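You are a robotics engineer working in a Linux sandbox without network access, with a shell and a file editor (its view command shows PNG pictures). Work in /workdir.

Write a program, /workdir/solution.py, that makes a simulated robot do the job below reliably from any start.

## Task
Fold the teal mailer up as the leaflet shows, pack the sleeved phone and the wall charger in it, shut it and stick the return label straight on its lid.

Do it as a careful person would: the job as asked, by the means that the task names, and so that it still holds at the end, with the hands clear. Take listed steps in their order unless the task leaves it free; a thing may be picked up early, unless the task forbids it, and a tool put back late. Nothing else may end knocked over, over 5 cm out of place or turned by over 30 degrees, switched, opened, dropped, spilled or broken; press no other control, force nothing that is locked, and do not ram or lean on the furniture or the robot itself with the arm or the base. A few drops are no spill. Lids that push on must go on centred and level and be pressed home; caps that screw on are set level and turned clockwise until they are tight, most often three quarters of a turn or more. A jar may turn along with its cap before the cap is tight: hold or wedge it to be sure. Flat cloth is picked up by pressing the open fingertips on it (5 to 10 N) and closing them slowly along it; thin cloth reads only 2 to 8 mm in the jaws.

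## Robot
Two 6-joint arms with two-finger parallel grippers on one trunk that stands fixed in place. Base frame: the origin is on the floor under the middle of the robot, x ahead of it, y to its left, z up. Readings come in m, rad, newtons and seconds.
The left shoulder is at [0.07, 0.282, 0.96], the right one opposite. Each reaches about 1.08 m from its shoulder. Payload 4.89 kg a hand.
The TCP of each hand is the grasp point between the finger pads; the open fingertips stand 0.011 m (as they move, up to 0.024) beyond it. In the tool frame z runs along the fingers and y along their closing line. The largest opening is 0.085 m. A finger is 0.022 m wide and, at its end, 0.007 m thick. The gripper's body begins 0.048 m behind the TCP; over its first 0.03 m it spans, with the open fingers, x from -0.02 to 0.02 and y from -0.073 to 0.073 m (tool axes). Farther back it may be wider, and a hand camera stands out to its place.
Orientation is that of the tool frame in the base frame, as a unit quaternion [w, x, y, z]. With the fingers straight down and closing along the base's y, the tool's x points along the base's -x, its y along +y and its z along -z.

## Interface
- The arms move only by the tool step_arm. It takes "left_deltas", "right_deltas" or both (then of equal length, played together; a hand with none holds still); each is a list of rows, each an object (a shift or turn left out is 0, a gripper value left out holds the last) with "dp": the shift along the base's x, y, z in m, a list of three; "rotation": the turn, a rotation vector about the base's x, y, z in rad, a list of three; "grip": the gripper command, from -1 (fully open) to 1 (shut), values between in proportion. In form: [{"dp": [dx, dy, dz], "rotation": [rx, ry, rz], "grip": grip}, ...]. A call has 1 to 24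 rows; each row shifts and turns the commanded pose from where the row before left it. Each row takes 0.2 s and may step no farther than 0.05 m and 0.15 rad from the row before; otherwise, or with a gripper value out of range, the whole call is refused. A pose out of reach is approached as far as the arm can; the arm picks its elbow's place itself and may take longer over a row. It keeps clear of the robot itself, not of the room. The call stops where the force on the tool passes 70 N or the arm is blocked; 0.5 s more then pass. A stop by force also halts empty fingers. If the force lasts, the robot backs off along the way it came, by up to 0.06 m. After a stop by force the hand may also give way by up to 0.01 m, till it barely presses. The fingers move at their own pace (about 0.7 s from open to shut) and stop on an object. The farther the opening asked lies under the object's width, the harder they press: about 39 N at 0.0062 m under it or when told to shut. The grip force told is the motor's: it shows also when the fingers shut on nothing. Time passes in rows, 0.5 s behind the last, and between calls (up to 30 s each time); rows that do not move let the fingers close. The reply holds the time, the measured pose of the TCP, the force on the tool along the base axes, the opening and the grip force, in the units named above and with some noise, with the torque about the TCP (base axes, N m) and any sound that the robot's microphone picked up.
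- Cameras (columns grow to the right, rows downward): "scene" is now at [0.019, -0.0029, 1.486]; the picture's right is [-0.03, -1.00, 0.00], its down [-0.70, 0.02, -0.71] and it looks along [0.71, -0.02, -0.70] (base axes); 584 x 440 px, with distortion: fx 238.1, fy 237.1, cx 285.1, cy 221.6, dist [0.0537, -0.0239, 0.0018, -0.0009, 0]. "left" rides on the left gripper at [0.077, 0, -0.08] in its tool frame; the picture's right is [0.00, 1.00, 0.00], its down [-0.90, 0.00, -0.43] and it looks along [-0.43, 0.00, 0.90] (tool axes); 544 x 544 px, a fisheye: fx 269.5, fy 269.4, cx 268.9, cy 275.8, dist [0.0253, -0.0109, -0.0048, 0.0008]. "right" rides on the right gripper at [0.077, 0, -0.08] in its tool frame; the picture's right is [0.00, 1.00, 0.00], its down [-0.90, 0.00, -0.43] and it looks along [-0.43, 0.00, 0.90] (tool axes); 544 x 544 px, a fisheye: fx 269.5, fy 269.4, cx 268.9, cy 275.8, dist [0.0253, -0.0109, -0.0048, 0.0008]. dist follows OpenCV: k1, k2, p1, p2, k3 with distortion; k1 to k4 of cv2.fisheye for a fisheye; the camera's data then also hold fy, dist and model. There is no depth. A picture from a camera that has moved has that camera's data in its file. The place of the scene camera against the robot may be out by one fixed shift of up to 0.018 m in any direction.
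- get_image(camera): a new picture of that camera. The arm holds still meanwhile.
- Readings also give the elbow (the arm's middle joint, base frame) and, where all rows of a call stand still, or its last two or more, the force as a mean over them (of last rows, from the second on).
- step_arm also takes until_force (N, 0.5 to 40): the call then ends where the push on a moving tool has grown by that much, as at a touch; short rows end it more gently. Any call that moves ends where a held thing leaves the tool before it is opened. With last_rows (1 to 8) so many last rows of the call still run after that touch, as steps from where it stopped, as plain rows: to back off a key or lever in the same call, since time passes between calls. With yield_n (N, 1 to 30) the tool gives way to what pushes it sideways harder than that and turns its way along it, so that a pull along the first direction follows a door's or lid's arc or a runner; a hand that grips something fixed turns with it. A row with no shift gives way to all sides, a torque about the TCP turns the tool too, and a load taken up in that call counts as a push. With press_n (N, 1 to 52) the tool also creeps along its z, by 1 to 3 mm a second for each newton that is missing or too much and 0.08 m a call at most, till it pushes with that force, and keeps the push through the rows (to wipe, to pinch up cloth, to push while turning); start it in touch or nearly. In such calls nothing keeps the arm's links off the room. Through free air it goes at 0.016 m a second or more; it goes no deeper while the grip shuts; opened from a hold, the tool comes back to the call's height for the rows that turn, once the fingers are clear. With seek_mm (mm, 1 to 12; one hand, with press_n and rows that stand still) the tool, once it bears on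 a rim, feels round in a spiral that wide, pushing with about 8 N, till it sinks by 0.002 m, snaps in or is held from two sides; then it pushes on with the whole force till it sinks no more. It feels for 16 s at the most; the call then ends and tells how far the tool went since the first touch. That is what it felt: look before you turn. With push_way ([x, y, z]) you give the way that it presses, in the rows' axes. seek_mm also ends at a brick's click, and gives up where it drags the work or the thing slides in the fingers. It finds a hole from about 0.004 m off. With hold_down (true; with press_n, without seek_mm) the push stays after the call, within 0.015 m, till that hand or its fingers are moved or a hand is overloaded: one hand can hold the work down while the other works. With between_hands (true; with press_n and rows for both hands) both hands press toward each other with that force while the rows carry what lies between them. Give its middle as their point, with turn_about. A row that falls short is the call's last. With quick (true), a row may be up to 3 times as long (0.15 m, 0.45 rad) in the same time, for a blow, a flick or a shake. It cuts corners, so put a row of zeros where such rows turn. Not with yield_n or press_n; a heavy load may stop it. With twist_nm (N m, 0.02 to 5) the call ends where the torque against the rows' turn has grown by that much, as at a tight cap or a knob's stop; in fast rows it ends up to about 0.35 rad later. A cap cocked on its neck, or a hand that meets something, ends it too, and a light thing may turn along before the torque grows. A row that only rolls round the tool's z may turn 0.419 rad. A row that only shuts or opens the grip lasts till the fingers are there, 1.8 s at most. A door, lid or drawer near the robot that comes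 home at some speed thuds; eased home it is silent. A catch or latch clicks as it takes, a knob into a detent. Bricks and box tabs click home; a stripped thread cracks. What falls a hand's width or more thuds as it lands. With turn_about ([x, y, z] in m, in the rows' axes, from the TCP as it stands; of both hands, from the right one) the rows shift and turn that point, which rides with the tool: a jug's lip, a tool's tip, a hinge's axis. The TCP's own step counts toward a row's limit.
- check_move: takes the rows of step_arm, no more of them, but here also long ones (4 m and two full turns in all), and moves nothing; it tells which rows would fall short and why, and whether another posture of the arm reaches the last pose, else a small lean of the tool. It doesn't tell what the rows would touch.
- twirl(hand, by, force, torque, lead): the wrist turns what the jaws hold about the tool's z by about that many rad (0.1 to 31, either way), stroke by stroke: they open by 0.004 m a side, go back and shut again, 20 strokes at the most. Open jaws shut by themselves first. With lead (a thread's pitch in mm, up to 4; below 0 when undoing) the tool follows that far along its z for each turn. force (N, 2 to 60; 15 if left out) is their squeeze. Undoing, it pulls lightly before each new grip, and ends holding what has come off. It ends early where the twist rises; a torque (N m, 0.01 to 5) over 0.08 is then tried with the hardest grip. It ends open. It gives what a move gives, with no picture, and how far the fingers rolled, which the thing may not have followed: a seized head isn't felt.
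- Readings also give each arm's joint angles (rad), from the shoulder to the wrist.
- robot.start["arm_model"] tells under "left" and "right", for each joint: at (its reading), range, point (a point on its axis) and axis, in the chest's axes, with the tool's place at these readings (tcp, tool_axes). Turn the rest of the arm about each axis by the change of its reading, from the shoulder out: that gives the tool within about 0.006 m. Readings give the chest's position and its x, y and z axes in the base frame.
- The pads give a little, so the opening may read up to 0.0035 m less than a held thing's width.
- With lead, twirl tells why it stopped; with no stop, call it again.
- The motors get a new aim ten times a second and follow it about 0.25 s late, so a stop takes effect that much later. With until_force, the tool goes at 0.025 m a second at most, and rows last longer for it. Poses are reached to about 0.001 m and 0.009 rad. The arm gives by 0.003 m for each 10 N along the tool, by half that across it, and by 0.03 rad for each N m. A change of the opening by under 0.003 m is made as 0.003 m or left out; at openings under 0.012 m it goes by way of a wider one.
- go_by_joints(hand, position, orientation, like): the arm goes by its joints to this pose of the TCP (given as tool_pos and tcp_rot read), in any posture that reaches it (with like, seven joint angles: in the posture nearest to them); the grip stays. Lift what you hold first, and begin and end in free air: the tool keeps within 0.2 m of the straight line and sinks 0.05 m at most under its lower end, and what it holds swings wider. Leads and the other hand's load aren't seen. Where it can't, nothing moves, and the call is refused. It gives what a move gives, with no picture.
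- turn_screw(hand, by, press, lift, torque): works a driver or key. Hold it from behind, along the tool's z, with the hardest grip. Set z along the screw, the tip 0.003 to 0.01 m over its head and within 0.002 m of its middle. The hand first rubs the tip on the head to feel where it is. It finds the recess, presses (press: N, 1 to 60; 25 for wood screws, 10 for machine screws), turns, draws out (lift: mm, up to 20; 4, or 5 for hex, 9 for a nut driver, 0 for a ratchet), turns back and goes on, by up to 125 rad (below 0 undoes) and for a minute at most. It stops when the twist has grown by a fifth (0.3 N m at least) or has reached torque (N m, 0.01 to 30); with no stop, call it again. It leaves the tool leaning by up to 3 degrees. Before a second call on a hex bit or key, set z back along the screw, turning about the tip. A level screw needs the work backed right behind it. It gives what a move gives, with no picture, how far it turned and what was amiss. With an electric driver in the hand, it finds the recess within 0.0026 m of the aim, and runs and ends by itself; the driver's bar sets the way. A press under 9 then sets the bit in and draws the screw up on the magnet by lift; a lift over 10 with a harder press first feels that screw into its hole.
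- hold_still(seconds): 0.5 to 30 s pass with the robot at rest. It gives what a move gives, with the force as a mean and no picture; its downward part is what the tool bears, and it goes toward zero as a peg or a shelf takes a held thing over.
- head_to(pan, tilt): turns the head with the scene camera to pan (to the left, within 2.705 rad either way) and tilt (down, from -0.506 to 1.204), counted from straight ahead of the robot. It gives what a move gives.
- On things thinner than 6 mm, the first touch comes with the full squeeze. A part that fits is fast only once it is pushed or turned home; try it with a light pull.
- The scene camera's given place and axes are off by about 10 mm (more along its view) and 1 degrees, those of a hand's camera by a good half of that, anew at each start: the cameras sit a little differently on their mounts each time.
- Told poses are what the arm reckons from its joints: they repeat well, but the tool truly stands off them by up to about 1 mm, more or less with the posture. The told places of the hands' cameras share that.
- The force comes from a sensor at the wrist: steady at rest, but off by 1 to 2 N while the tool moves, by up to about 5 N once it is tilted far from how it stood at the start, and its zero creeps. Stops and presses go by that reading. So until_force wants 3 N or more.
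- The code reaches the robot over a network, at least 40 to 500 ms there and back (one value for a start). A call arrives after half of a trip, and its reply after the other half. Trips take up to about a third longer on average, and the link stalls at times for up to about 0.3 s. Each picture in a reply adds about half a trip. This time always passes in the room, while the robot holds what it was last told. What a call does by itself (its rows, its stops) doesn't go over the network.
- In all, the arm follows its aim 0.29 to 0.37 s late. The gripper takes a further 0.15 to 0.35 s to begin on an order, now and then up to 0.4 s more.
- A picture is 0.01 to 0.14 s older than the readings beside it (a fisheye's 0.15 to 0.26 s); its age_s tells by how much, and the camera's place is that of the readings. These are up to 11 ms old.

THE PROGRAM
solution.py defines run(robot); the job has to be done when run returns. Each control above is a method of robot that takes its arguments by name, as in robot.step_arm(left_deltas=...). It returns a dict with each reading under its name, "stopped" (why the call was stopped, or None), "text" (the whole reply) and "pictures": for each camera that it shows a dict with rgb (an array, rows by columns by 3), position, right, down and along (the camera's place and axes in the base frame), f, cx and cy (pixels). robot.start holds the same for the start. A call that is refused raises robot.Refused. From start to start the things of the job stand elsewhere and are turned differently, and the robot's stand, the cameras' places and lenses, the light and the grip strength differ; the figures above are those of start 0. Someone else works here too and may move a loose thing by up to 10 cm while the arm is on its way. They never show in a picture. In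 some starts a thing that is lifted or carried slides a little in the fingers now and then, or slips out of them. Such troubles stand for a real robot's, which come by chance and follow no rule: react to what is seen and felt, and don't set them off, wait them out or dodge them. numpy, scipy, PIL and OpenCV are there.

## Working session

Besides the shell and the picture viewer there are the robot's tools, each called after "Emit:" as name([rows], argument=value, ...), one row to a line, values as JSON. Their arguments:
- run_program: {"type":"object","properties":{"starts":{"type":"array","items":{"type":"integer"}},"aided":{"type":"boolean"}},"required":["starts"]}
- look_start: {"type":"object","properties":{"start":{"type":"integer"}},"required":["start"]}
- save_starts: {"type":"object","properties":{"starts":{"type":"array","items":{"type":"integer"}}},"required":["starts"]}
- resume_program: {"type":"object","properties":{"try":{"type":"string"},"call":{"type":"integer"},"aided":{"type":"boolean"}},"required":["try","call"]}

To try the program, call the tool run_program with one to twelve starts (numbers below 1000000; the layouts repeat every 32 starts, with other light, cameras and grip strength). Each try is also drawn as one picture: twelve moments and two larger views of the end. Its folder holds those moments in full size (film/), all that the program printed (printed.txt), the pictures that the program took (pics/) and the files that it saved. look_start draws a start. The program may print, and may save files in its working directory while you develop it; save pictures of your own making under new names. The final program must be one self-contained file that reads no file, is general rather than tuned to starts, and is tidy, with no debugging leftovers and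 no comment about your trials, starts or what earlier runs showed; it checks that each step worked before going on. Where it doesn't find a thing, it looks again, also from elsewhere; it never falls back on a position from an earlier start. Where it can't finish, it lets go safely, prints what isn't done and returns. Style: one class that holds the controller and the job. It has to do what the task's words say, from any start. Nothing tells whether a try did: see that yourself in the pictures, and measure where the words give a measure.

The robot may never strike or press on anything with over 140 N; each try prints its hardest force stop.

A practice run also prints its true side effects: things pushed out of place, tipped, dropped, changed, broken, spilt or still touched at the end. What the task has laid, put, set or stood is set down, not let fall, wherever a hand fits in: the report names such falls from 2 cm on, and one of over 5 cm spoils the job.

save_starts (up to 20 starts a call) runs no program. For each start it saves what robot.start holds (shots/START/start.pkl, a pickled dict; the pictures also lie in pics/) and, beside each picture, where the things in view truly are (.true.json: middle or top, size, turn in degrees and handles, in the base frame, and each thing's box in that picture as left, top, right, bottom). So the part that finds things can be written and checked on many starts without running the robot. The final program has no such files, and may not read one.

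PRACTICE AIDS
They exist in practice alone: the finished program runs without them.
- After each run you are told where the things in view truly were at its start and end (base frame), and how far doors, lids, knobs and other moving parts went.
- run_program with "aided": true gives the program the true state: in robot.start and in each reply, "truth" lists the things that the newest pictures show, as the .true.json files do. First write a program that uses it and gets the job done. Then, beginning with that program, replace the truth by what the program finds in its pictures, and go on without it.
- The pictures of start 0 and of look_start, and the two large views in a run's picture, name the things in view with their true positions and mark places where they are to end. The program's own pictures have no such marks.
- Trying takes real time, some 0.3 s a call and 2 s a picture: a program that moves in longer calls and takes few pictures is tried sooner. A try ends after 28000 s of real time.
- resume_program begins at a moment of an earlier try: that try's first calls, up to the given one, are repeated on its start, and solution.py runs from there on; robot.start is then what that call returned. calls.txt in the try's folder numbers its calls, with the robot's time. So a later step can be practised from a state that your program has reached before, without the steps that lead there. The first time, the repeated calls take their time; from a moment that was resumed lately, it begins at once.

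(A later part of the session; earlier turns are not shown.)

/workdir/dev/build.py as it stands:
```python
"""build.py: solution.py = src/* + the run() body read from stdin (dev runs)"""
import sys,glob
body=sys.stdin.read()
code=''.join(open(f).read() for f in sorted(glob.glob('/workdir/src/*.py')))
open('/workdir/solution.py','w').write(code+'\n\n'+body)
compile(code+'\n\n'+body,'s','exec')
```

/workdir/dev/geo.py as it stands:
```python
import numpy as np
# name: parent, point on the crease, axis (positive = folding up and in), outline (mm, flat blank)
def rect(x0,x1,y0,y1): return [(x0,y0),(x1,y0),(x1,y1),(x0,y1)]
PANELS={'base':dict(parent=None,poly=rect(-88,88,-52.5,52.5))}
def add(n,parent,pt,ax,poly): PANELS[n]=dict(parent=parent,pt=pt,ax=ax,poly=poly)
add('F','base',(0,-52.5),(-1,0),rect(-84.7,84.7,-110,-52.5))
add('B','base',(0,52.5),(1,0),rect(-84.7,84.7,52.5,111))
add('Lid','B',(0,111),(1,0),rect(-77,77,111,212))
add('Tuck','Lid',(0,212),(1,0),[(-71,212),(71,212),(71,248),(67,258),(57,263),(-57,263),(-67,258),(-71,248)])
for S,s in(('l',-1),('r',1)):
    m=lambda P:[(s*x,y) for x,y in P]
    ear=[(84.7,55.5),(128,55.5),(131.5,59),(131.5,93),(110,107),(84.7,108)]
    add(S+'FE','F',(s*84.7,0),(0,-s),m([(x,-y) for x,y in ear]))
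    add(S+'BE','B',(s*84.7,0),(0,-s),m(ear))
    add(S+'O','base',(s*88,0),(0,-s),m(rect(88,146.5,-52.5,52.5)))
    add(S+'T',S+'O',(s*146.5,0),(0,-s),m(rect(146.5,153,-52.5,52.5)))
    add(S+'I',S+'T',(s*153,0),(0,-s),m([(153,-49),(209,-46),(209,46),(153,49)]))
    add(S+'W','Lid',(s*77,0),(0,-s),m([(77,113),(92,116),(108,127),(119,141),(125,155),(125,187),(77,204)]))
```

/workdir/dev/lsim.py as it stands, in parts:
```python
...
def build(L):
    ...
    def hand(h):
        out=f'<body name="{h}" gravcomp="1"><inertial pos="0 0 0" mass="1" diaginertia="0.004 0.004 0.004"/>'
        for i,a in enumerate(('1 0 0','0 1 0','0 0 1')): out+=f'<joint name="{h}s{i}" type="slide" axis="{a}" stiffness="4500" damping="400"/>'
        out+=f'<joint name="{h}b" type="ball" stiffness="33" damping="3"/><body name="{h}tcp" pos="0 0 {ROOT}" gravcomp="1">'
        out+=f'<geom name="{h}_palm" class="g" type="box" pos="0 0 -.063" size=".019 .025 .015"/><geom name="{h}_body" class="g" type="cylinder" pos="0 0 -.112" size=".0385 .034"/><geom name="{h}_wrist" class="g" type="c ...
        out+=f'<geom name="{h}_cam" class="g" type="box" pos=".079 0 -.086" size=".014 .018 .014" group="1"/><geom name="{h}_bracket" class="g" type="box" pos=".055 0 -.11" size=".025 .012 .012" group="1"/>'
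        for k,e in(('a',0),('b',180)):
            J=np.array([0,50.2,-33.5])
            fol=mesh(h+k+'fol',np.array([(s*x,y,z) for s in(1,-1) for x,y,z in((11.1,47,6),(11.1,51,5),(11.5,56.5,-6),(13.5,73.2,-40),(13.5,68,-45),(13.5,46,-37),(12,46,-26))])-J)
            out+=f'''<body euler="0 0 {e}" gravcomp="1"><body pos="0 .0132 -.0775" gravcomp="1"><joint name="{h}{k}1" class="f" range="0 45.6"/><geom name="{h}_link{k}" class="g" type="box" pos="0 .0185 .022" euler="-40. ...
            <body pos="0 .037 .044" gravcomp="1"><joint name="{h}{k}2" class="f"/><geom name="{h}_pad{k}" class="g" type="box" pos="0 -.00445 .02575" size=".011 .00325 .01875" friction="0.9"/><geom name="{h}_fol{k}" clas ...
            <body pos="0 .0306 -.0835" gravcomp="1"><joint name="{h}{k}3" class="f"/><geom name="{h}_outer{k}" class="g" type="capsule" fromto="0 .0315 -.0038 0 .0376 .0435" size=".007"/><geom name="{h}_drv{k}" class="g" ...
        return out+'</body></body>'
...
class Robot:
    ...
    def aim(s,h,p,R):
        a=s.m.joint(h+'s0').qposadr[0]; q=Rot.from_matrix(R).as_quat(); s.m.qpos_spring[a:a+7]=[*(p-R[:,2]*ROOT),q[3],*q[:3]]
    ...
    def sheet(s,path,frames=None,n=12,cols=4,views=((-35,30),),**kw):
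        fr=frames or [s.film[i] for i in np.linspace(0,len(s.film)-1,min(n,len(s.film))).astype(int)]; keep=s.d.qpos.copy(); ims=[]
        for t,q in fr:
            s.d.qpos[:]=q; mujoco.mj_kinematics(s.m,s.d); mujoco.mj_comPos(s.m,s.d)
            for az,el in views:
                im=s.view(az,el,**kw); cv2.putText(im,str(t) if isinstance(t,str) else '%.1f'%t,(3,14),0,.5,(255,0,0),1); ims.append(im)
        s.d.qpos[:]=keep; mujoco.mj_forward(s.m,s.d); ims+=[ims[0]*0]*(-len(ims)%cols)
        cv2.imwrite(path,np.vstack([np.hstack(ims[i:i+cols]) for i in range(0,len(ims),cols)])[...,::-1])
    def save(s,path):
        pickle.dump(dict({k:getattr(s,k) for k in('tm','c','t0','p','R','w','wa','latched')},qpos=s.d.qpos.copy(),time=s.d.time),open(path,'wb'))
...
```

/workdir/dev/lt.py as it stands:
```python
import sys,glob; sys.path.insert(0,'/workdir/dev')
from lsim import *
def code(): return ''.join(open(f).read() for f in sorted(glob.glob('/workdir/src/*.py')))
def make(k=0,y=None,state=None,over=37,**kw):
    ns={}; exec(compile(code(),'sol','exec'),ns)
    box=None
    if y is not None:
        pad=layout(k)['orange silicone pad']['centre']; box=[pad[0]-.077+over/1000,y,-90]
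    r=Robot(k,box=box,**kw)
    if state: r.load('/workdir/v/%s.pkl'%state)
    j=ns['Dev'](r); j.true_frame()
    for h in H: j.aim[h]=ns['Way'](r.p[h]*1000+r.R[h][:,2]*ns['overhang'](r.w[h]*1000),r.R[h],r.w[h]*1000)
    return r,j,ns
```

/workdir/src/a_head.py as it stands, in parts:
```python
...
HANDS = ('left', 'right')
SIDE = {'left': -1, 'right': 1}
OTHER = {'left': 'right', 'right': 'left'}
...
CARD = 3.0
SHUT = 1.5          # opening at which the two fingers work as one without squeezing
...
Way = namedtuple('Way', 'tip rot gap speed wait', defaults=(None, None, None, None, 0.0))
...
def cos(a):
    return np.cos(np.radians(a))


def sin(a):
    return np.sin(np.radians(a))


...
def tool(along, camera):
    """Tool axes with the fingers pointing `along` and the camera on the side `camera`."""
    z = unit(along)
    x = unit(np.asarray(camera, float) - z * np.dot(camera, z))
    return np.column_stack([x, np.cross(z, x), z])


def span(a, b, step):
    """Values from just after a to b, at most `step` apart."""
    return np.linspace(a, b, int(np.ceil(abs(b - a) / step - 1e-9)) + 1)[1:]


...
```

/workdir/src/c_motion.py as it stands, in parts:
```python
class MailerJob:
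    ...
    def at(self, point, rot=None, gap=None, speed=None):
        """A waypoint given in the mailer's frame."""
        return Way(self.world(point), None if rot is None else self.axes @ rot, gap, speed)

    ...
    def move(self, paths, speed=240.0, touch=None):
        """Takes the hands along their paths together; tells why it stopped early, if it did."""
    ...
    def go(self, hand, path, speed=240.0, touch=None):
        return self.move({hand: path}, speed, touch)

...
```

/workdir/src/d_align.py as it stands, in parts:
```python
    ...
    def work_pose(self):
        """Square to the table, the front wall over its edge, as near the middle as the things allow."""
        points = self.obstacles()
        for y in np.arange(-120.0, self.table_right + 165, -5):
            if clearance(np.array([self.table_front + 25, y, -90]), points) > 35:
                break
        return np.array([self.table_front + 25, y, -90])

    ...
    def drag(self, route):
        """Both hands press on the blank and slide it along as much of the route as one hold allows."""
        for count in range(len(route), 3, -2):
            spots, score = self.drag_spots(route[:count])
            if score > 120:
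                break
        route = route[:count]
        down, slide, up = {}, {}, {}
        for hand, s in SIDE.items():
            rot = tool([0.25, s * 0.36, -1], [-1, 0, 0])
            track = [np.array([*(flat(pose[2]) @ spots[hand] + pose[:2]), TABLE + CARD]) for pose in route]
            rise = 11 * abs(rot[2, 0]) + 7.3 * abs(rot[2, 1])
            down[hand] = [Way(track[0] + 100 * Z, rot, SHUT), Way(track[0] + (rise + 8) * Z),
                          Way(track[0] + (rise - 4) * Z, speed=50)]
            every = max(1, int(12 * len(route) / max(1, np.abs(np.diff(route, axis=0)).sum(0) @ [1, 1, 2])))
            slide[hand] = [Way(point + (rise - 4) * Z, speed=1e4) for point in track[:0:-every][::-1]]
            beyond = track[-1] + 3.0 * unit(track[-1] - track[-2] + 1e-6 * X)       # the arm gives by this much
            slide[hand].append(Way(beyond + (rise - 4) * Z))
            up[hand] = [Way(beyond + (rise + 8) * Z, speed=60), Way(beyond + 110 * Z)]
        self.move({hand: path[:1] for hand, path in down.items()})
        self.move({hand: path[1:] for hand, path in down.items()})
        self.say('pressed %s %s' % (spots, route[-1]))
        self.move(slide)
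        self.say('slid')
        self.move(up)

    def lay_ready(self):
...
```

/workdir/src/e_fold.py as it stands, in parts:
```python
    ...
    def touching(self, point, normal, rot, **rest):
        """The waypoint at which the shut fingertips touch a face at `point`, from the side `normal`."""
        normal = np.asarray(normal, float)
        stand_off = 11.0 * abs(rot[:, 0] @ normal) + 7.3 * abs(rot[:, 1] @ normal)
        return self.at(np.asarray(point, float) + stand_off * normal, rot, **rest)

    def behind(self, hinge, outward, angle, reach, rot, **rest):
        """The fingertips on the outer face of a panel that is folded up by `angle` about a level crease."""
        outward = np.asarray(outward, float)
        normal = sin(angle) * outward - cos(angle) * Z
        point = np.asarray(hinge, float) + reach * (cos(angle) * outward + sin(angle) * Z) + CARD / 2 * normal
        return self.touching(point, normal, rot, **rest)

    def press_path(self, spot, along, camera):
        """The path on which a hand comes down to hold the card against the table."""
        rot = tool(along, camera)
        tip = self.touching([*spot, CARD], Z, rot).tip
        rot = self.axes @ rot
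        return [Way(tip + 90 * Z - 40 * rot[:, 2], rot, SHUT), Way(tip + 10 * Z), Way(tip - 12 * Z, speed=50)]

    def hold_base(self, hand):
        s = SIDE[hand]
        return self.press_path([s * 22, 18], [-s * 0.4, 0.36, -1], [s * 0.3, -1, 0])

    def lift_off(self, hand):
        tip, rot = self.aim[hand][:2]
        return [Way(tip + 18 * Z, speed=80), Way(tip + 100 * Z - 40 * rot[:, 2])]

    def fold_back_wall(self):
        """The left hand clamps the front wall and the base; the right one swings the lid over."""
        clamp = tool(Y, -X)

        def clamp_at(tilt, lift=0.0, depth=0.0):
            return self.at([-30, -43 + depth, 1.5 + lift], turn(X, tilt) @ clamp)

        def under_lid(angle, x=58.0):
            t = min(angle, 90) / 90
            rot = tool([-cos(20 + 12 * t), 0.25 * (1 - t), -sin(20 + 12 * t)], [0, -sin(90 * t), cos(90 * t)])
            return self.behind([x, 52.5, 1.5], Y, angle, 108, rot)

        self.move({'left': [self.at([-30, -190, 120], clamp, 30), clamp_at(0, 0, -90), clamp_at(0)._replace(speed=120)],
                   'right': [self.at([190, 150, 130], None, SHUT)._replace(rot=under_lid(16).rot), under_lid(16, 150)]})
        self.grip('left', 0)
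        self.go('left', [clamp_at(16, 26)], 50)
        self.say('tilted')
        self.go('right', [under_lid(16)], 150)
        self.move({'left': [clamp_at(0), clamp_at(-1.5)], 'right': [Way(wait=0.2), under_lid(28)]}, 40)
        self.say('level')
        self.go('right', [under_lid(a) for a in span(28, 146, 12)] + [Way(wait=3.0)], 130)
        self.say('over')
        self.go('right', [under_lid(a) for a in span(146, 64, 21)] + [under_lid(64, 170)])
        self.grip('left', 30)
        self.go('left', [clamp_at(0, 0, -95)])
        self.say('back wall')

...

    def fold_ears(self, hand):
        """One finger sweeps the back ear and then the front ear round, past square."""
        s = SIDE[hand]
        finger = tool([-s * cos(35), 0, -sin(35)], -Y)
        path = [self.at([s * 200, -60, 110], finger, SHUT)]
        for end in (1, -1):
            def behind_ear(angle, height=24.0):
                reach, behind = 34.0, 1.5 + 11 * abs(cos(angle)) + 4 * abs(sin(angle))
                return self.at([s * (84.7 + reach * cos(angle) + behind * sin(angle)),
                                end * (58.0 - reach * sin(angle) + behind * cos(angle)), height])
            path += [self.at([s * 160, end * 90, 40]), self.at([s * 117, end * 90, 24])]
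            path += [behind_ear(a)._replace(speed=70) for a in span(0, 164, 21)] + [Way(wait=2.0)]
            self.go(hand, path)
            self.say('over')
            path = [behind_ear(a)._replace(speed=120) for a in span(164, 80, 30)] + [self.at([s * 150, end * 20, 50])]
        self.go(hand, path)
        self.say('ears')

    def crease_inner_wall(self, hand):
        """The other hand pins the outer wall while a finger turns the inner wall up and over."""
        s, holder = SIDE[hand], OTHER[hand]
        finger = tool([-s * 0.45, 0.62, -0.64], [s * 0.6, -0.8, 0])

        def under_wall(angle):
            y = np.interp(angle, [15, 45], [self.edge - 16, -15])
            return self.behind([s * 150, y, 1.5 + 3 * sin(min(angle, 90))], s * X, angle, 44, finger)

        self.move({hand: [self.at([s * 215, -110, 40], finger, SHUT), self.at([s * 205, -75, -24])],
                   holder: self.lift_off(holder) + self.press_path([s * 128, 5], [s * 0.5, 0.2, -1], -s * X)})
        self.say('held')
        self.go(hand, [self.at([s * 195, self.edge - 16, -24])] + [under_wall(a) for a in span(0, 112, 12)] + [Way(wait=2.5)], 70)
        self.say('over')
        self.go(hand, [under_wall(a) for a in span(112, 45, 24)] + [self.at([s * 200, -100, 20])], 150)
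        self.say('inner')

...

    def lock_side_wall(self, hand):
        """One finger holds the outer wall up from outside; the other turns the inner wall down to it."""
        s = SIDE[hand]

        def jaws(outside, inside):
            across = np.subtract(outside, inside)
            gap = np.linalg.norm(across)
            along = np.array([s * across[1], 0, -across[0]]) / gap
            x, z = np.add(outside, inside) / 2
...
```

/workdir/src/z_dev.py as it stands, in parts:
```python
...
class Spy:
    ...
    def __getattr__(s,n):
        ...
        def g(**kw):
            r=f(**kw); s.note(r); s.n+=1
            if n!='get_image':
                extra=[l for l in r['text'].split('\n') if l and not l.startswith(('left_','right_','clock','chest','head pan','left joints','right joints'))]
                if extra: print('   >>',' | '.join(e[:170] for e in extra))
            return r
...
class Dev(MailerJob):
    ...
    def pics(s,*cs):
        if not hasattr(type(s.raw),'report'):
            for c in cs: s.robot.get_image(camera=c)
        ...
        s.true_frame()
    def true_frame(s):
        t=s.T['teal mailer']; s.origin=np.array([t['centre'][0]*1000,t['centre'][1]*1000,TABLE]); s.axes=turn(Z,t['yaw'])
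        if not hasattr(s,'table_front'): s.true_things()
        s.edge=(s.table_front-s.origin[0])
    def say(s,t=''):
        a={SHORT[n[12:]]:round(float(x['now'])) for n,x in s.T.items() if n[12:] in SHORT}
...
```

```bash
cd /workdir; cp src/e_fold.py v/e_fold_v1.py; python3 - <<'EOF'
s=open('/workdir/src/e_fold.py').read()
a=s.index("    def fold_back_wall"); b=s.index("    def fold_ears")
s=s[:a]+'''    def edge(self, x):
        """Where the table's front edge runs under the mailer, at this x."""
        return (self.table_front - self.origin[0] - x * self.axes[0, 0]) / self.axes[0, 1]

    def fold_back_wall(self):
        """The left hand tips the blank over the table's edge, so that the right one gets under the lid."""
        steep, low = (tool([0, cos(pitch), -sin(pitch)], -Y) for pitch in (55, 35))
        edge = self.edge(0)

        def tipping(angle):
            return self.touching([-25, edge - 75 * cos(angle), CARD - 75 * sin(angle)], Z, steep)

        def under_lid(angle, x=58.0):
            t = min(angle, 90) / 90
            rot = tool([-cos(20 + 12 * t), 0.25 * (1 - t), -sin(20 + 12 * t)], [0, -sin(90 * t), cos(90 * t)])
            return self.behind([x, 52.5, 1.5], Y, angle, np.interp(angle, [40, 100], [108, 50]), rot)

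        self.move({'left': [tipping(-40)._replace(gap=SHUT), tipping(-8)],
                   'right': [self.at([190, 150, 130], None, SHUT)._replace(rot=under_lid(16).rot), under_lid(16, 165)]})
        self.go('left', [tipping(19)], 50)
        self.say('tipped')
        self.go('right', [under_lid(16)], 150)
        self.say('under')
        hold = self.touching([-25, edge + 22, CARD], Z, low)
        self.go('left', [tipping(-12)._replace(speed=60), Way(hold.tip + 30 * Z, hold.rot), Way(hold.tip - 14 * Z, speed=50)])
        self.say('held')
        self.go('right', [under_lid(a) for a in span(16, 146, 12)] + [Way(wait=3.0)], 110)
        self.say('over')
        self.go('right', [under_lid(a) for a in span(146, 62, 21)] + [under_lid(62, 170)])
        self.say('back wall')

    def fold_front_wall(self):
        def under_wall(angle):
            pitch = np.interp(angle, [0, 60], [48, 41])
            return self.behind([-35, -52.5, 1.5], -Y, angle, 45, tool([0, cos(pitch), -sin(pitch)], -Y))

        steep = tool([0, cos(55), -sin(55)], -Y)
        self.move({'left': [Way(self.aim['left'].tip + 25 * Z, speed=80), self.at([-35, -126, 30], steep, SHUT),
                            self.at([-35, -126, -26])],
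                   'right': [self.at([170, 0, 150])] + self.press_path([25, 24], [-0.5, 0.15, -1], [0.5, -1, 0])})
        self.say('held')
        self.go('left', [self.at([-35, -97, -26], under_wall(0).rot.T @ np.eye(3) if False else None)] + [under_wall(a) for a in span(0, 144, 12)] + [Way(wait=3.0)], 70)
        self.say('over')
        self.go('left', [under_wall(a) for a in span(144, 70, 25)] + [self.at([-60, -110, 70])], 150)
        self.say('front wall')

'''+s[b:]
a=s.index("    def crease_inner_wall"); b=s.index("    def lock_side_wall")
s=s[:a]+'''    def raise_side_wall(self, hand):
        """A finger gets under the overhanging end of a side wall, raises it and bends it over the ears."""
        s = SIDE[hand]

        def finger(pitch, swing):
            return tool([-s * cos(pitch) * cos(swing), cos(pitch) * sin(swing), -sin(pitch)], [-s * 0.3, -1, 0.6 * cos(pitch)])

        y = min(self.edge(s * 195) - 20, -32)

        def under_wall(angle):
            rot = finger(np.interp(angle, [0, 90], [30, 42]), np.interp(angle, [0, 90], [35, 20]))
            return self.behind([s * 88, np.interp(angle, [12, 40], [y, -8]), 1.5], s * X, angle, 102, rot)

        def over_ears(angle):
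            rot = finger(np.interp(angle, [90, 225], [42, 68]), 20)
            return self.behind([s * 86, -8, 60], s * X, angle, 42, rot)

        start = under_wall(0)
        self.go(hand, [self.at([s * 235, y - 12, 70], None, SHUT)._replace(rot=start.rot), self.at([s * 235, y - 12, -24])])
        self.say('ready')
        self.go(hand, [self.at([s * 192, y, -24])] + [under_wall(a) for a in span(0, 90, 10)], 90)
        self.say('up')
        self.go(hand, [over_ears(a) for a in span(90, 225, 15)] + [Way(wait=2.5)], 70)
        self.say('over')
        self.go(hand, [over_ears(a) for a in span(225, 150, 25)] + [self.at([s * 110, -8, 135]), self.at([s * 190, -20, 130])], 150)
        self.say('raised')

'''+s[b:]
open('/workdir/src/e_fold.py','w').write(s)
s=open('/workdir/src/z_dev.py').read()
s=s.replace("        s.edge=(s.table_front-s.origin[0])\n","")
s=s.replace("if l and not l.startswith(('left_'","if l and not l.startswith(('stops so','left_'")
open('/workdir/src/z_dev.py','w').write(s)
s=open('/workdir/src/d_align.py').read()
s=s.replace("self.table_front + 25","self.table_front + 16").replace("(rise - 4)","(rise - 7)")
open('/workdir/src/d_align.py','w').write(s)
s=open('/workdir/src/e_fold.py').read()
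s=s.replace("self.at([-35, -97, -26], under_wall(0).rot.T @ np.eye(3) if False else None)","self.at([-35, -97, -26])")
open('/workdir/src/e_fold.py','w').write(s)
EOF
cat > dev/t1.py <<'EOF'
from lt import *
k=int(sys.argv[1]); y=float(sys.argv[2])
r,j,ns=make(k,y=y,over=16)
j.fold_back_wall(); j.true_frame(); j.fold_front_wall(); j.true_frame(); j.fold_ears('left')
j.move({'right':j.lift_off('right')+[j.at([220,-60,160])]}); j.go('left',[j.at([-160,-40,150])]+j.hold_base('left')); j.true_frame(); j.fold_ears('right')
r.save('/workdir/v/s1_%d.pkl'%k); j.true_frame(); j.frames=j.frames[:4]+j.frames[5:7]
j.raise_side_wall('right'); j.true_frame(); j.lock_side_wall('right')
r.sheet('/workdir/v/a%d.png'%k,j.frames,cols=4,views=((-15,25),),size=400)
EOF
cd dev; python3 t1.py 7 -0.12 > ../v/o1.txt & python3 t1.py 15 -0.22 > ../v/o2.txt; wait; cat ../v/o1.txt; grep '!!' ../v/o2.txt
```

```text
  5.3 #2 tipped: F=-1 B=-1 Lid=-1 box(-0 -2 y0 t16) l(-25 -87 -15)F(0 0 0)w1 r(165 159 20)F(0 0 0)w1
        l.pad-F:0
  6.7 #3 under:  box(-13 0 y7 t16) l(-25 -87 -15)F(0 -0 0)w1 r(58 160 20)F(0 0 0)w2
        l.pad-F:0 r.fol-rW:0 r.link-rW:0
  9.7 #4 held: F=-4 B=20 Lid=2 rW=15 box(-14 3 y9 t0) l(-25 9 12)F(0 -10 25)w1 r(59 160 18)F(1 1 -2)w1
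        l.pad-F:0 r.link-rW:0 r.fol-rW:3 l.pad-base:7 l.cam-F:4
 17.3 #6 over: F=-6 B=142 Lid=-6 lBE=-7 rBE=-6 rW=32 box(-20 2 y9 t0) l(-30 10 12)F(-5 -7 24)w1 r(60 28 43)F(10 10 9)w1
        l.pad-base:10 l.cam-F:5 r.fol-rW:3 r.pad-rW:19 r.link-rW:22 r.pad-rBE:12 r.pad-B:10 l.body-Lid:0
 19.7 #7 back wall: F=-7 B=81 Lid=0 lBE=0 rBE=0 rW=17 box(-20 3 y9 t0) l(-29 11 12)F(-3 -4 23)w1 r(170 104 72)F(0 0 0)w2
        l.pad-base:10 l.cam-F:4 r.pad-B:7 l.body-Lid:0 r.pad-rW:12 r.pad-rBE:2 r.link-rW:0
 23.9 #8 held: F=0 box(1 -2 y-1 t0) l(-35 -126 -26)F(0 0 0)w1 r(24 24 8)F(12 -3 42)w1
        l.pad-base:9 l.cam-F:4 r.pad-base:43
 31.3 #10 over: F=139 lFE=-4 rFE=-4 box(-1 0 y-1 t0) l(-35 -21 32)F(-0 -8 7)w1 r(17 27 9)F(1 1 32)w1
        r.pad-base:41 l.fol-F:5 l.pad-F:5 r.cam-rFE:5
 32.9 #11 front wall: F=89 lFE=0 rFE=2 box(-1 0 y-1 t0) l(-60 -110 70)F(0 0 0)w2 r(17 27 9)F(1 1 32)w1
        r.pad-base:32 l.pad-F:5 r.cam-rFE:1 !! left trunk -0.01
 41.7 #13 over: F=88 B=72 lBE=158 box(0 -0 y0 t0) l(-56 35 24)F(-1 -1 0)w2 r(17 26 9)F(0 -0 32)w1
        r.pad-base:31 r.cam-rFE:1 l.fol-lBE:0 r.body-Lid:0 l.pad-lBE:4
 49.1 #15 over: F=101 B=81 lFE=13 lBE=92 lT=1 rFE=0 box(13 12 y-3 t0) l(-58 -45 23)F(-4 -10 -0)w2 r(22 33 9)F(8 6 37)w1
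        r.pad-base:46 r.cam-rFE:1 l.pad-lBE:2 l.fol-lFE:2 l.pad-lFE:34 l.pad-F:13 l.link-lFE:4 l.fol-F:4
 50.7 #16 ears: F=95 lFE=6 lT=0 rFE=2 box(9 17 y-8 t0) l(-150 -20 50)F(0 0 0)w2 r(18 33 9)F(1 7 31)w1
        r.pad-base:37 l.pad-F:9 l.fol-F:1 l.link-lFE:1 l.pad-lFE:5 r.cam-rFE:1
 64.7 #20 over: F=80 B=72 rFE=0 rBE=157 box(1 1 y-0 t0) l(-30 8 9)F(-1 -1 32)w1 r(56 35 24)F(1 -1 0)w1
        r.pad-base:30 r.cam-rFE:2 l.pad-base:43 r.fol-rBE:0 r.pad-rBE:4
 72.1 #22 over: F=98 B=81 rFE=6 rBE=92 box(-12 14 y8 t0) l(-36 13 9)F(-6 5 32)w1 r(56 -39 24)F(2 -4 0)w2
        l.pad-base:33 r.pad-rBE:1 r.fol-rFE:1 r.pad-rFE:21 l.link-F:3 r.pad-F:11 r.link-rFE:3
 73.7 #23 ears: F=80 rFE=4 box(-10 17 y11 t0) l(-33 13 9)F(-2 5 29)w1 r(150 -20 50)F(0 0 0)w2
        l.pad-base:31 l.link-F:4 r.pad-F:7 r.link-rFE:3 r.pad-rFE:1
 75.7 #24 ready:  box(0 -0 y0 t0) l(-23 -2 9)F(-1 3 30)w1 r(235 -119 -24)F(0 0 0)w1
        l.pad-base:30
 80.7 #25 up:  box(0 -1 y0 t0) l(-22 -4 9)F(-1 1 31)w1 r(99 -8 103)F(0 0 0)w1
        l.pad-base:31
 85.7 #26 over:  box(0 -1 y0 t0) l(-21 -4 9)F(-0 0 31)w1 r(49 -8 38)F(0 0 0)w1
        l.pad-base:31
 88.1 #27 raised:  box(0 -1 y0 t0) l(-21 -4 9)F(-0 0 31)w1 r(190 -20 130)F(0 0 0)w2
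        l.pad-base:31
 90.3 #28 straddle:  box(0 -0 y0 t0) l(-21 -4 9)F(-0 0 31)w1 r(103 -3 70)F(0 0 0)w85
        l.pad-base:31
 91.7 #29 raised:  box(0 -0 y0 t0) l(-21 -4 9)F(-0 0 31)w1 r(67 -3 81)F(0 0 0)w85
        l.pad-base:31
 94.3 #30 half:  box(0 -0 y0 t0) l(-21 -4 9)F(-0 0 31)w1 r(68 -3 39)F(0 0 0)w43
        l.pad-base:31
 96.3 #31 down:  box(0 -0 y0 t0) l(-21 -4 9)F(-0 0 31)w1 r(81 -3 20)F(0 0 0)w17
        l.pad-base:31
 98.3 #32 shut:  box(0 -0 y0 t0) l(-21 -4 9)F(-0 0 31)w1 r(86 -3 19)F(0 0 0)w6
        l.pad-base:31
100.5 #34 locked:  box(0 -0 y0 t0) l(-21 -4 9)F(-0 0 31)w1 r(86 -32 126)F(0 0 0)w30
        l.pad-base:31
```

```bash
cd /workdir; python3 - <<'EOF'
s=open('/workdir/dev/lsim.py').read()
s=s.replace('stiffness="4500" damping="400"','stiffness="2200" damping="250"').replace('pos="0 -.00445 .02575" size=".011 .00325 .01875"','pos="0 -.00445 .025" size=".0105 .00325 .018"')
open('/workdir/dev/lsim.py','w').write(s)
s=open('/workdir/src/e_fold.py').read()
s=s.replace("np.interp(angle, [40, 100], [108, 50]), rot)","112, rot)")
s=s.replace("self.go('right', [under_lid(16)], 150)","self.go('right', [under_lid(16, 106)], 150)")
s=s.replace("hold = self.touching([-25, edge + 22, CARD], Z, low)","hold = self.touching([0, edge + 24, CARD], Z, low)")
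s=s.replace("self.touching([-25, edge - 75","self.touching([-20, edge - 75")
s=s.replace("self.go('right', [under_lid(a) for a in span(16, 146, 12)]","self.go('right', [under_lid(a, np.interp(a, [16, 50], [106, 58])) for a in span(16, 148, 12)]").replace("span(146, 62, 21)","span(148, 62, 22)")
s=s.replace("self.press_path([25, 24], [-0.5, 0.15, -1], [0.5, -1, 0])","self.hold_base('right')")
s=s.replace("return self.press_path([s * 22, 18], [-s * 0.4, 0.36, -1], [s * 0.3, -1, 0])","return self.press_path([s * 22, 20], [-s * 0.45, 0.2, -1], [s, -0.5, 0])")
open('/workdir/src/e_fold.py','w').write(s)
EOF
cd dev; python3 t1.py 7 -0.12 > ../v/o1.txt & python3 t1.py 15 -0.22 > ../v/o2.txt; wait; cat ../v/o1.txt; grep '!!' ../v/o2.txt
```

```text
  5.3 #2 tipped: F=-1 B=-1 Lid=-1 box(-0 -1 y0 t15) l(-20 -87 -15)F(0 0 0)w1 r(165 163 21)F(0 0 0)w1
        l.pad-F:0
  6.3 #3 under:  box(-0 -1 y0 t15) l(-20 -87 -15)F(0 0 0)w1 r(106 163 21)F(0 0 0)w1
        l.pad-F:0
  9.3 #4 held: F=0 B=13 Lid=5 rW=13 box(-0 0 y0 t0) l(-0 10 11)F(-0 -5 16)w1 r(107 164 19)F(0 0 -2)w2
        l.pad-F:0 r.fol-rW:2 l.pad-base:4
 17.9 #6 over: F=-4 B=139 Lid=1 lBE=-4 rBE=-4 rW=17 box(-7 2 y6 t0) l(-5 10 11)F(-6 -9 9)w1 r(54 -20 90)F(2 15 20)w1
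        l.pad-base:12 l.cam-F:3 r.fol-rW:12 r.link-rW:12 r.pad-rW:7 r.pad-Lid:3 r.fol-Lid:18 l.body-Lid:7
 20.3 #7 back wall: F=-2 B=78 Lid=0 lBE=0 rBE=0 box(-7 2 y6 t0) l(-4 11 11)F(-3 -3 15)w1 r(170 116 95)F(0 0 0)w2
        l.pad-base:7 l.cam-F:1 l.body-Lid:6 r.fol-Lid:16 r.fol-rW:9 r.link-rW:0
 25.3 #8 held: F=0 box(1 -1 y0 t0) l(-35 -126 -26)F(0 0 0)w1 r(22 20 6)F(4 -2 20)w1
        l.pad-base:6 l.cam-F:1 r.pad-base:12
 32.7 #10 over: F=125 box(-2 7 y-4 t0) l(-36 -22 34)F(-1 -9 7)w1 r(19 27 6)F(1 5 17)w1
        r.pad-base:12 l.fol-F:3 l.pad-F:13 r.fol-F:11 r.outer-F:0
 34.3 #11 front wall: F=71 box(-2 7 y-4 t0) l(-60 -110 70)F(0 0 0)w2 r(19 26 6)F(1 4 17)w1
        r.pad-base:7 l.pad-F:11 r.fol-F:7 !! left trunk -0.01
 43.3 #13 over: B=69 lBE=155 box(0 -1 y-0 t0) l(-56 34 24)F(-1 -1 0)w2 r(19 19 6)F(1 1 18)w1
        r.pad-base:9 l.fol-lBE:2 r.drv-rW:1 l.pad-lBE:3
 50.7 #15 over: F=65 B=78 lFE=150 lBE=90 box(0 -1 y-0 t0) l(-56 -35 24)F(-1 1 1)w1 r(19 18 6)F(0 1 18)w1
        r.pad-base:10 l.pad-lBE:2 l.fol-lFE:1 l.pad-lFE:4
 52.3 #16 ears: F=71 lFE=87 box(0 -1 y-0 t0) l(-150 -20 50)F(0 0 0)w2 r(19 18 6)F(0 0 18)w1
        r.pad-base:10 l.pad-lFE:1
 67.7 #20 over: B=70 rBE=155 box(0 0 y-0 t0) l(-21 23 6)F(-2 -1 19)w1 r(57 35 24)F(2 -1 0)w1
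        r.pad-base:10 l.pad-base:12 r.fol-rBE:2 l.drv-lW:1 r.pad-rBE:3
 75.1 #22 over: F=65 B=78 rFE=152 rBE=90 box(0 1 y-0 t0) l(-20 24 6)F(-1 -0 18)w1 r(56 -34 24)F(1 1 1)w1
        l.pad-base:11 r.pad-rBE:1 r.fol-rFE:1 r.pad-rFE:4
 76.7 #23 ears: F=71 rFE=89 box(0 1 y-0 t0) l(-20 24 6)F(-1 -0 18)w1 r(150 -20 50)F(0 0 0)w2
        l.pad-base:11 r.pad-rFE:2
 78.9 #24 ready:  box(0 0 y-0 t0) l(-20 23 6)F(-0 -0 18)w1 r(235 -61 -24)F(0 0 0)w1
        l.pad-base:11
 83.5 #25 up: rO=85 rT=5 rI=5 box(0 0 y0 t0) l(-20 23 6)F(-0 0 18)w1 r(100 -8 103)F(1 -0 -1)w1
        l.pad-base:11 r.fol-rI:2 r.pad-rI:1
 88.5 #26 over: F=72 rO=88 rT=57 rI=78 box(0 0 y0 t0) l(-20 23 6)F(-0 0 18)w1 r(46 -8 40)F(-2 0 3)w1
        l.pad-base:11 r.pad-rI:8 r.fol-rI:2
 90.9 #27 raised: F=71 rO=53 rT=33 rI=42 box(0 0 y0 t0) l(-20 23 6)F(-0 0 18)w1 r(190 -20 130)F(0 0 0)w2
        l.pad-base:11 r.fol-rI:1 r.pad-rI:3
 93.1 #28 straddle:  box(0 -0 y-0 t0) l(-20 23 6)F(-0 0 18)w1 r(104 -3 70)F(0 0 0)w85
        l.pad-base:11
 94.5 #29 raised: rO=89 box(-0 -0 y-0 t0) l(-20 23 6)F(-0 0 18)w1 r(69 -3 80)F(2 -0 -0)w85
        l.pad-base:11 r.pad-rO:2
 97.1 #30 half: rFE=96 rBE=93 rO=91 rT=55 rI=71 box(-0 -0 y-0 t0) l(-20 23 6)F(-0 0 18)w1 r(68 -3 40)F(0 -0 3)w43
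        l.pad-base:11 r.pad-rO:4 r.pad-rI:2
 99.1 #31 down: F=73 B=79 rFE=91 rBE=90 rO=90 rT=61 rI=106 box(-0 0 y-0 t0) l(-20 23 6)F(-0 0 18)w1 r(81 -2 25)F(0 -0 9)w18
        l.pad-base:11 r.pad-rI:9 r.pad-rO:5
   >> sound: a click
101.1 #32 shut: F=80 B=82 Lid=-2 lW=-1 rFE=89 rBE=89 rO=89 rT=90 rI=90 box(-0 0 y-0 t0) l(-20 23 6)F(0 -0 18)w1 r(85 -2 22)F(-2 -0 6)w9
        l.pad-base:11 r.pad-rO:8 r.pad-rI:13 l.drv-lW:1
103.3 #34 locked: F=83 rFE=90 rBE=90 rO=90 box(-0 0 y-0 t0) l(-20 23 6)F(-0 -1 18)w1 r(86 -32 126)F(0 0 0)w30
        l.pad-base:10 l.drv-lW:1 r.pad-rO:8 r.pad-rI:9
```

```bash
cd /workdir; python3 - <<'EOF'
s=open('/workdir/src/e_fold.py').read()
s=s.replace("for pitch in (55, 35))","for pitch in (55, 32))").replace("[0, edge + 24, CARD]","[0, edge + 19, CARD]").replace("span(16, 148, 12)","span(16, 142, 12)").replace("span(148, 62, 22)","span(142, 62, 20)")
s=s.replace("return self.press_path([s * 22, 20], [-s * 0.45, 0.2, -1], [s, -0.5, 0])","return self.press_path([s * 22, 23], [-s * 0.45, 0.16, -1], [s * 0.2, -1, 0])")
s=s.replace("    def edge(self, x):",'''    def aside(self, hand):
        """Where a hand waits, looking at the mailer."""
        s = SIDE[hand]
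        return self.at([s * 170, -10, 170], tool([-s * 0.55, 0.2, -1], [s * 0.2, -1, 0]), SHUT)

    def change_hands(self, holder):
        """This hand takes over holding the base down, and the other goes aside."""
        other = OTHER[holder]
        self.move({other: self.lift_off(other) + [self.aside(other)], holder: [self.aside(holder)]})
        self.find_box()
        self.go(holder, self.hold_base(holder))

    def fold_walls(self):
        self.fold_back_wall()
        self.find_box()
        self.fold_front_wall()
        self.find_box()
        self.fold_ears('left')
        self.change_hands('left')
        self.fold_ears('right')
        for hand in ('right', 'left'):
            if hand == 'left':
                self.change_hands('right')
            self.find_box()
            self.raise_side_wall(hand)
            self.find_box()
            self.lock_side_wall(hand)

    def edge(self, x):''')
open('/workdir/src/e_fold.py','w').write(s)
s=open('/workdir/src/z_dev.py').read()
s=s.replace("    def true_frame(s):","    find_box=find_blank\n    def true_frame(s):")
open('/workdir/src/z_dev.py','w').write(s)
EOF
cat > dev/t1.py <<'EOF'
from lt import *
k=int(sys.argv[1]); y=float(sys.argv[2])
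r,j,ns=make(k,y=y,over=16)
j.fold_walls()
r.save('/workdir/v/s2_%d.pkl'%k)
r.sheet('/workdir/v/a%d.png'%k,j.frames[-16:],cols=4,views=((-15,25),),size=400)
EOF
cd dev; python3 t1.py 7 -0.12 > ../v/o1.txt & python3 t1.py 15 -0.22 > ../v/o2.txt; wait; sed -n '7,8p;13,14p;45,100p' ../v/o1.txt; grep -B1 '!!' ../v/o2.txt
```

```text
 17.5 #6 over: F=-7 B=137 Lid=6 lBE=-3 rBE=-3 rW=16 box(-7 -1 y11 t0) l(-4 4 11)F(-4 -6 13)w1 r(57 -20 88)F(1 7 8)w1
        l.pad-base:12 r.fol-rW:8 r.link-rW:10 r.pad-rW:7 r.pad-Lid:3 l.cam-F:3 r.fol-Lid:8 l.body-Lid:3
 31.3 #10 over: F=132 lFE=-1 rFE=-1 box(-1 2 y-1 t0) l(-35 -22 32)F(-0 -5 4)w1 r(18 25 6)F(0 1 18)w1
        r.pad-base:20 l.fol-F:3 l.pad-F:4
 96.1 #32 shut: rFE=89 box(-0 0 y-0 t0) l(-18 23 6)F(0 -0 18)w1 r(86 -3 19)F(-0 0 0)w6
        l.pad-base:17 l.outer-lBE:1
 98.3 #34 locked: rFE=90 box(-0 0 y-0 t0) l(-18 23 6)F(0 -0 18)w1 r(86 -32 126)F(0 0 0)w30
        l.pad-base:17 l.outer-lBE:1
105.5 #37 ready: B=80 lBE=90 rBE=66 box(-0 0 y0 t0) l(-235 -44 -24)F(0 0 0)w1 r(20 23 6)F(2 -1 19)w1
        l.pad-base:17 l.outer-lBE:1 r.outer-rBE:3 r.pad-base:19
110.1 #38 up: lO=85 lT=5 lI=5 box(-0 0 y0 t0) l(-100 -8 103)F(-1 -0 -1)w1 r(18 23 6)F(0 -1 18)w1
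        r.pad-base:18 r.outer-rBE:1 l.fol-lI:2 l.pad-lI:1
115.1 #39 over: F=78 B=79 lBE=89 lO=87 lT=68 lI=66 box(-0 0 y0 t0) l(-46 -8 40)F(2 0 3)w1 r(18 24 6)F(-0 -0 18)w1
        r.pad-base:17 r.outer-rBE:1 l.pad-lI:7 l.fol-lI:2
117.5 #40 raised: F=76 lBE=90 lO=52 lT=37 lI=35 rBE=67 box(-0 0 y0 t0) l(-190 -20 130)F(0 0 0)w2 r(18 24 6)F(-0 -0 18)w1
        r.pad-base:17 r.outer-rBE:1 l.fol-lI:1 l.pad-lI:3
119.7 #41 straddle:  box(0 0 y0 t0) l(-104 -3 70)F(0 0 0)w85 r(18 23 6)F(-0 -0 18)w1
        r.pad-base:17 r.outer-rBE:1
121.1 #42 raised: lO=88 box(0 0 y0 t0) l(-69 -3 80)F(-2 -0 -0)w85 r(18 23 6)F(-0 -0 18)w1
        r.pad-base:17 r.outer-rBE:1 l.pad-lO:2
123.7 #43 half: F=77 lFE=96 lBE=94 lO=90 lT=65 lI=61 box(0 0 y0 t0) l(-68 -3 40)F(-0 -0 3)w43 r(18 23 6)F(-0 -0 18)w1
        r.pad-base:17 r.outer-rBE:1 l.pad-lO:4 l.pad-lI:2
125.7 #44 down: F=78 lFE=91 lBE=90 lT=67 lI=101 box(0 0 y0 t0) l(-81 -2 23)F(-0 0 5)w17 r(18 23 6)F(-0 -0 18)w1
        r.pad-base:18 r.outer-rBE:1 l.pad-lI:4 l.pad-lO:3
   >> sound: a click
127.7 #45 shut: F=82 B=82 lFE=89 lBE=89 lO=89 lT=90 lI=90 rBE=66 box(0 0 y0 t0) l(-85 -2 21)F(2 0 4)w9 r(18 23 6)F(-0 -0 18)w1
        r.pad-base:18 r.outer-rBE:1 l.pad-lO:8 l.pad-lI:15
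129.9 #47 locked: F=83 B=83 lFE=90 lBE=90 lO=90 box(0 0 y0 t0) l(-86 -32 126)F(0 0 0)w30 r(18 23 6)F(-0 -0 18)w1
        r.pad-base:17 r.outer-rBE:1 l.pad-lO:8 l.pad-lI:13
```

```bash
cd /workdir; python3 - <<'EOF'
s=open('/workdir/src/e_fold.py').read()
s=s.replace("return self.press_path([s * 22, 23], [-s * 0.45, 0.16, -1], [s * 0.2, -1, 0])","return self.press_path([s * 20, 4], [-s * 0.42, 0.1, -1], s * X)")
s=s.replace("[self.at([170, 0, 150])] + self.hold_base('right')","[self.at([170, 0, 150])] + self.press_path([22, 23], [-0.45, 0.16, -1], [0.2, -1, 0])")
s=s.replace("under_lid(a, np.interp(a, [16, 50], [106, 58]))","under_lid(a)").replace("def under_lid(angle, x=58.0)","def under_lid(angle, x=104.0)").replace("under_lid(16, 106)","under_lid(16)")
s=s.replace("[0, edge + 19, CARD]","[25, edge + 19, CARD]").replace("Way(hold.tip - 14 * Z","Way(hold.tip - 16 * Z")
s=s.replace("tool([-s * 0.55, 0.2, -1], [s * 0.2, -1, 0]), SHUT)","tool([-s * 0.55, 0.15, -1], [s, -0.5, 0]), SHUT)")
open('/workdir/src/e_fold.py','w').write(s)
EOF
cd dev; python3 t1.py 7 -0.12 > ../v/o1.txt & python3 t1.py 15 -0.22 > ../v/o2.txt; wait; cat ../v/o1.txt | cut -c1-170; grep -B1 '!!' ../v/o2.txt
```

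```text
  5.3 #2 tipped: F=-1 B=-1 Lid=-1 box(-0 -1 y0 t15) l(-20 -87 -15)F(0 0 0)w1 r(165 163 21)F(0 0 0)w1
        l.pad-F:0
  6.5 #3 under:  box(-0 -1 y0 t15) l(-20 -87 -15)F(0 0 0)w1 r(104 163 21)F(0 0 0)w1
        l.pad-F:0
  9.5 #4 held: F=0 B=10 Lid=5 rW=10 box(-0 -0 y0 t4) l(25 4 12)F(-0 -7 19)w1 r(105 164 19)F(0 0 -2)w2
        l.pad-F:0 r.fol-rW:2 l.pad-base:5
 17.7 #6 over: B=134 Lid=8 lBE=-2 rBE=-2 box(-0 1 y-0 t0) l(25 7 11)F(-0 -2 16)w1 r(104 -26 82)F(0 1 1)w1
        l.pad-base:5 r.fol-rW:2 r.pad-rW:2 l.cam-F:1
 19.9 #7 back wall: B=75 Lid=0 lBE=0 rBE=0 rW=2 box(-0 1 y-0 t0) l(25 7 11)F(-0 -1 16)w1 r(170 116 95)F(0 0 0)w2
        l.pad-base:4 l.cam-F:1 r.pad-rW:2 r.fol-rW:1
 23.9 #8 held:  box(-0 -1 y-0 t0) l(-35 -126 -26)F(0 0 0)w1 r(22 23 6)F(4 -1 20)w1
        l.pad-base:4 l.cam-F:1 r.pad-base:20
 31.3 #10 over: F=133 lFE=-1 rFE=-1 box(-2 2 y-2 t0) l(-35 -22 32)F(-0 -5 4)w1 r(18 25 6)F(0 1 18)w1
        r.pad-base:20 l.fol-F:3 l.pad-F:5
 32.9 #11 front wall: F=76 lFE=0 rFE=0 box(-2 2 y-2 t0) l(-60 -110 70)F(0 0 0)w2 r(18 25 6)F(0 1 18)w1
        r.pad-base:18 l.pad-F:5 !! left trunk -0.01
 41.9 #13 over: B=68 lBE=153 box(0 -0 y0 t0) l(-56 35 24)F(-1 -1 1)w2 r(19 23 6)F(0 0 18)w1
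        r.pad-base:18 l.fol-lBE:1 r.body-Lid:0 l.pad-lBE:6
 49.3 #15 over: F=69 B=75 lFE=153 lBE=89 box(1 -0 y0 t0) l(-56 -35 24)F(-1 1 0)w1 r(19 23 6)F(0 0 18)w1
        r.pad-base:18 l.pad-lBE:2 l.fol-lFE:1 l.pad-lFE:5
 50.9 #16 ears: F=77 lFE=89 box(1 -0 y0 t0) l(-150 -20 50)F(0 0 0)w2 r(19 23 6)F(0 0 18)w1
        r.pad-base:18 l.pad-lFE:1
 64.9 #20 over: B=68 rBE=153 box(0 0 y0 t0) l(-16 5 6)F(-1 -0 19)w1 r(56 35 24)F(1 -1 1)w2
        r.pad-base:18 l.pad-base:20 r.fol-rBE:2 l.drv-Lid:1 r.pad-rBE:3
 72.3 #22 over: F=69 B=75 rFE=154 rBE=89 box(0 0 y-0 t0) l(-16 5 6)F(-0 -0 19)w1 r(56 -35 24)F(1 1 0)w1
        l.pad-base:19 r.pad-rBE:2 r.fol-rFE:1 r.pad-rFE:4
 73.9 #23 ears: F=77 rFE=90 box(0 0 y-0 t0) l(-16 5 6)F(-0 -0 19)w1 r(150 -20 50)F(0 0 0)w2
        l.pad-base:19 r.pad-rFE:1
 76.1 #24 ready:  box(0 0 y0 t0) l(-16 5 6)F(-0 -0 19)w1 r(235 -45 -24)F(0 0 0)w1
        l.pad-base:19
 80.7 #25 up: rO=84 rT=5 rI=5 box(-0 0 y0 t0) l(-16 5 6)F(-0 -0 18)w1 r(100 -8 103)F(1 -0 -1)w1
        l.pad-base:19 r.fol-rI:2 r.pad-rI:1
 85.7 #26 over: F=76 B=76 rFE=89 rO=88 rT=63 rI=72 box(0 0 y0 t0) l(-16 5 6)F(0 -0 18)w1 r(46 -8 40)F(-2 -0 4)w1
        l.pad-base:19 r.pad-rI:7 r.fol-rI:3
 88.1 #27 raised: F=77 B=75 rFE=90 rO=52 rT=35 rI=39 box(0 0 y0 t0) l(-16 5 6)F(0 -0 18)w1 r(190 -20 130)F(0 0 0)w2
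        l.pad-base:18 r.fol-rI:1 r.pad-rI:3
 90.3 #28 straddle:  box(-0 -0 y-0 t0) l(-16 4 6)F(0 -0 18)w1 r(104 -3 70)F(0 0 0)w85
        l.pad-base:18
 91.7 #29 raised: rO=88 box(-0 -0 y-0 t0) l(-16 4 6)F(-0 -0 18)w1 r(69 -3 80)F(2 -0 -0)w85
        l.pad-base:18 r.pad-rO:2
 94.3 #30 half: B=76 rFE=95 rBE=95 rO=90 rT=60 rI=65 box(-0 0 y-0 t0) l(-16 4 6)F(-0 -0 18)w1 r(68 -3 40)F(0 -0 3)w43
        l.pad-base:19 r.pad-rO:4 r.pad-rI:2
 96.3 #31 down: F=78 B=77 rFE=91 rBE=91 rT=65 rI=103 box(-0 0 y-0 t0) l(-16 4 6)F(-0 -0 18)w1 r(81 -2 23)F(0 -0 6)w17
        l.pad-base:19 r.pad-rI:5 r.pad-rO:4
   >> sound: a click
 98.3 #32 shut: F=83 B=82 rFE=89 rBE=89 rO=89 rT=90 rI=90 box(-0 0 y0 t0) l(-16 4 6)F(0 -0 18)w1 r(85 -2 22)F(-2 -0 5)w9
        l.pad-base:19 r.pad-rO:9 r.pad-rI:13
100.5 #34 locked: B=83 rFE=90 rBE=90 rO=90 box(-0 0 y0 t0) l(-16 4 6)F(0 -0 18)w1 r(86 -32 126)F(0 0 0)w30
        l.pad-base:18 r.pad-rO:7 r.pad-rI:19
109.5 #37 ready:  box(-1 0 y-0 t0) l(-235 -56 -24)F(0 0 0)w1 r(17 4 6)F(1 -0 19)w1
        l.pad-base:18 r.pad-base:20
114.1 #38 up: lO=85 lT=5 lI=5 box(-1 0 y-0 t0) l(-100 -8 103)F(-1 -0 -1)w1 r(16 5 6)F(0 0 19)w1
        r.pad-base:19 l.fol-lI:2 l.pad-lI:1
119.1 #39 over: F=84 B=84 lO=88 lT=93 lI=39 box(-1 0 y-0 t0) l(-46 -8 40)F(2 0 3)w1 r(16 5 6)F(0 -0 18)w1
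        r.pad-base:19 l.pad-lI:4 l.fol-lI:1
121.5 #40 raised: F=83 B=83 lO=50 lT=52 lI=19 box(-1 0 y-0 t0) l(-190 -20 130)F(0 0 0)w2 r(16 5 6)F(0 -0 18)w1
        r.pad-base:18 l.pad-lI:3
123.7 #41 straddle:  box(-0 -0 y-0 t0) l(-104 -3 70)F(0 0 0)w85 r(17 4 6)F(0 -0 18)w1
        r.pad-base:18
125.1 #42 raised: lO=88 box(0 -0 y0 t0) l(-69 -3 80)F(-2 -0 -0)w85 r(17 4 6)F(0 -0 18)w1
        r.pad-base:18 l.pad-lO:2
127.7 #43 half: lFE=90 lBE=90 lO=90 lT=89 lI=34 box(0 0 y0 t0) l(-68 -3 40)F(-0 0 3)w43 r(17 4 6)F(0 -0 18)w1
        r.pad-base:19 l.pad-lO:5 l.pad-lI:2
129.7 #44 down: F=84 B=84 lT=95 lI=74 box(0 0 y0 t0) l(-81 -2 22)F(0 0 4)w17 r(17 4 6)F(0 -0 18)w1
        r.pad-base:19 l.pad-lI:4 l.pad-lO:3
   >> sound: a click
131.7 #45 shut: F=83 B=83 lFE=89 lBE=89 lO=89 lT=90 lI=90 box(0 0 y-0 t0) l(-85 -2 21)F(1 -0 5)w9 r(17 4 6)F(-0 -0 18)w1
        r.pad-base:18 l.pad-lO:9 l.pad-lI:19
133.9 #47 locked: lFE=90 lBE=90 lO=90 box(0 0 y-0 t0) l(-86 -32 126)F(0 0 0)w30 r(17 4 6)F(-0 -0 18)w1
        r.pad-base:18 l.pad-lO:7 l.pad-lI:15
```

```bash
cd /workdir; python3 dev/build.py <<'EOF'
def run(robot):
    j=Dev(robot); j.true_frame()
    j.lay_ready()
    say=j.say
    def s2(t):
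        if t in('straddle','half','down','shut','locked','up'): j.pics('right','left')
        say(t)
    j.say=s2
    j.fold_walls()
    j.move({h:j.lift_off(h)+[j.aside(h)] for h in HANDS}); j.pics('right','left','scene'); j.say('end')
EOF
```

```text
(no output)
```

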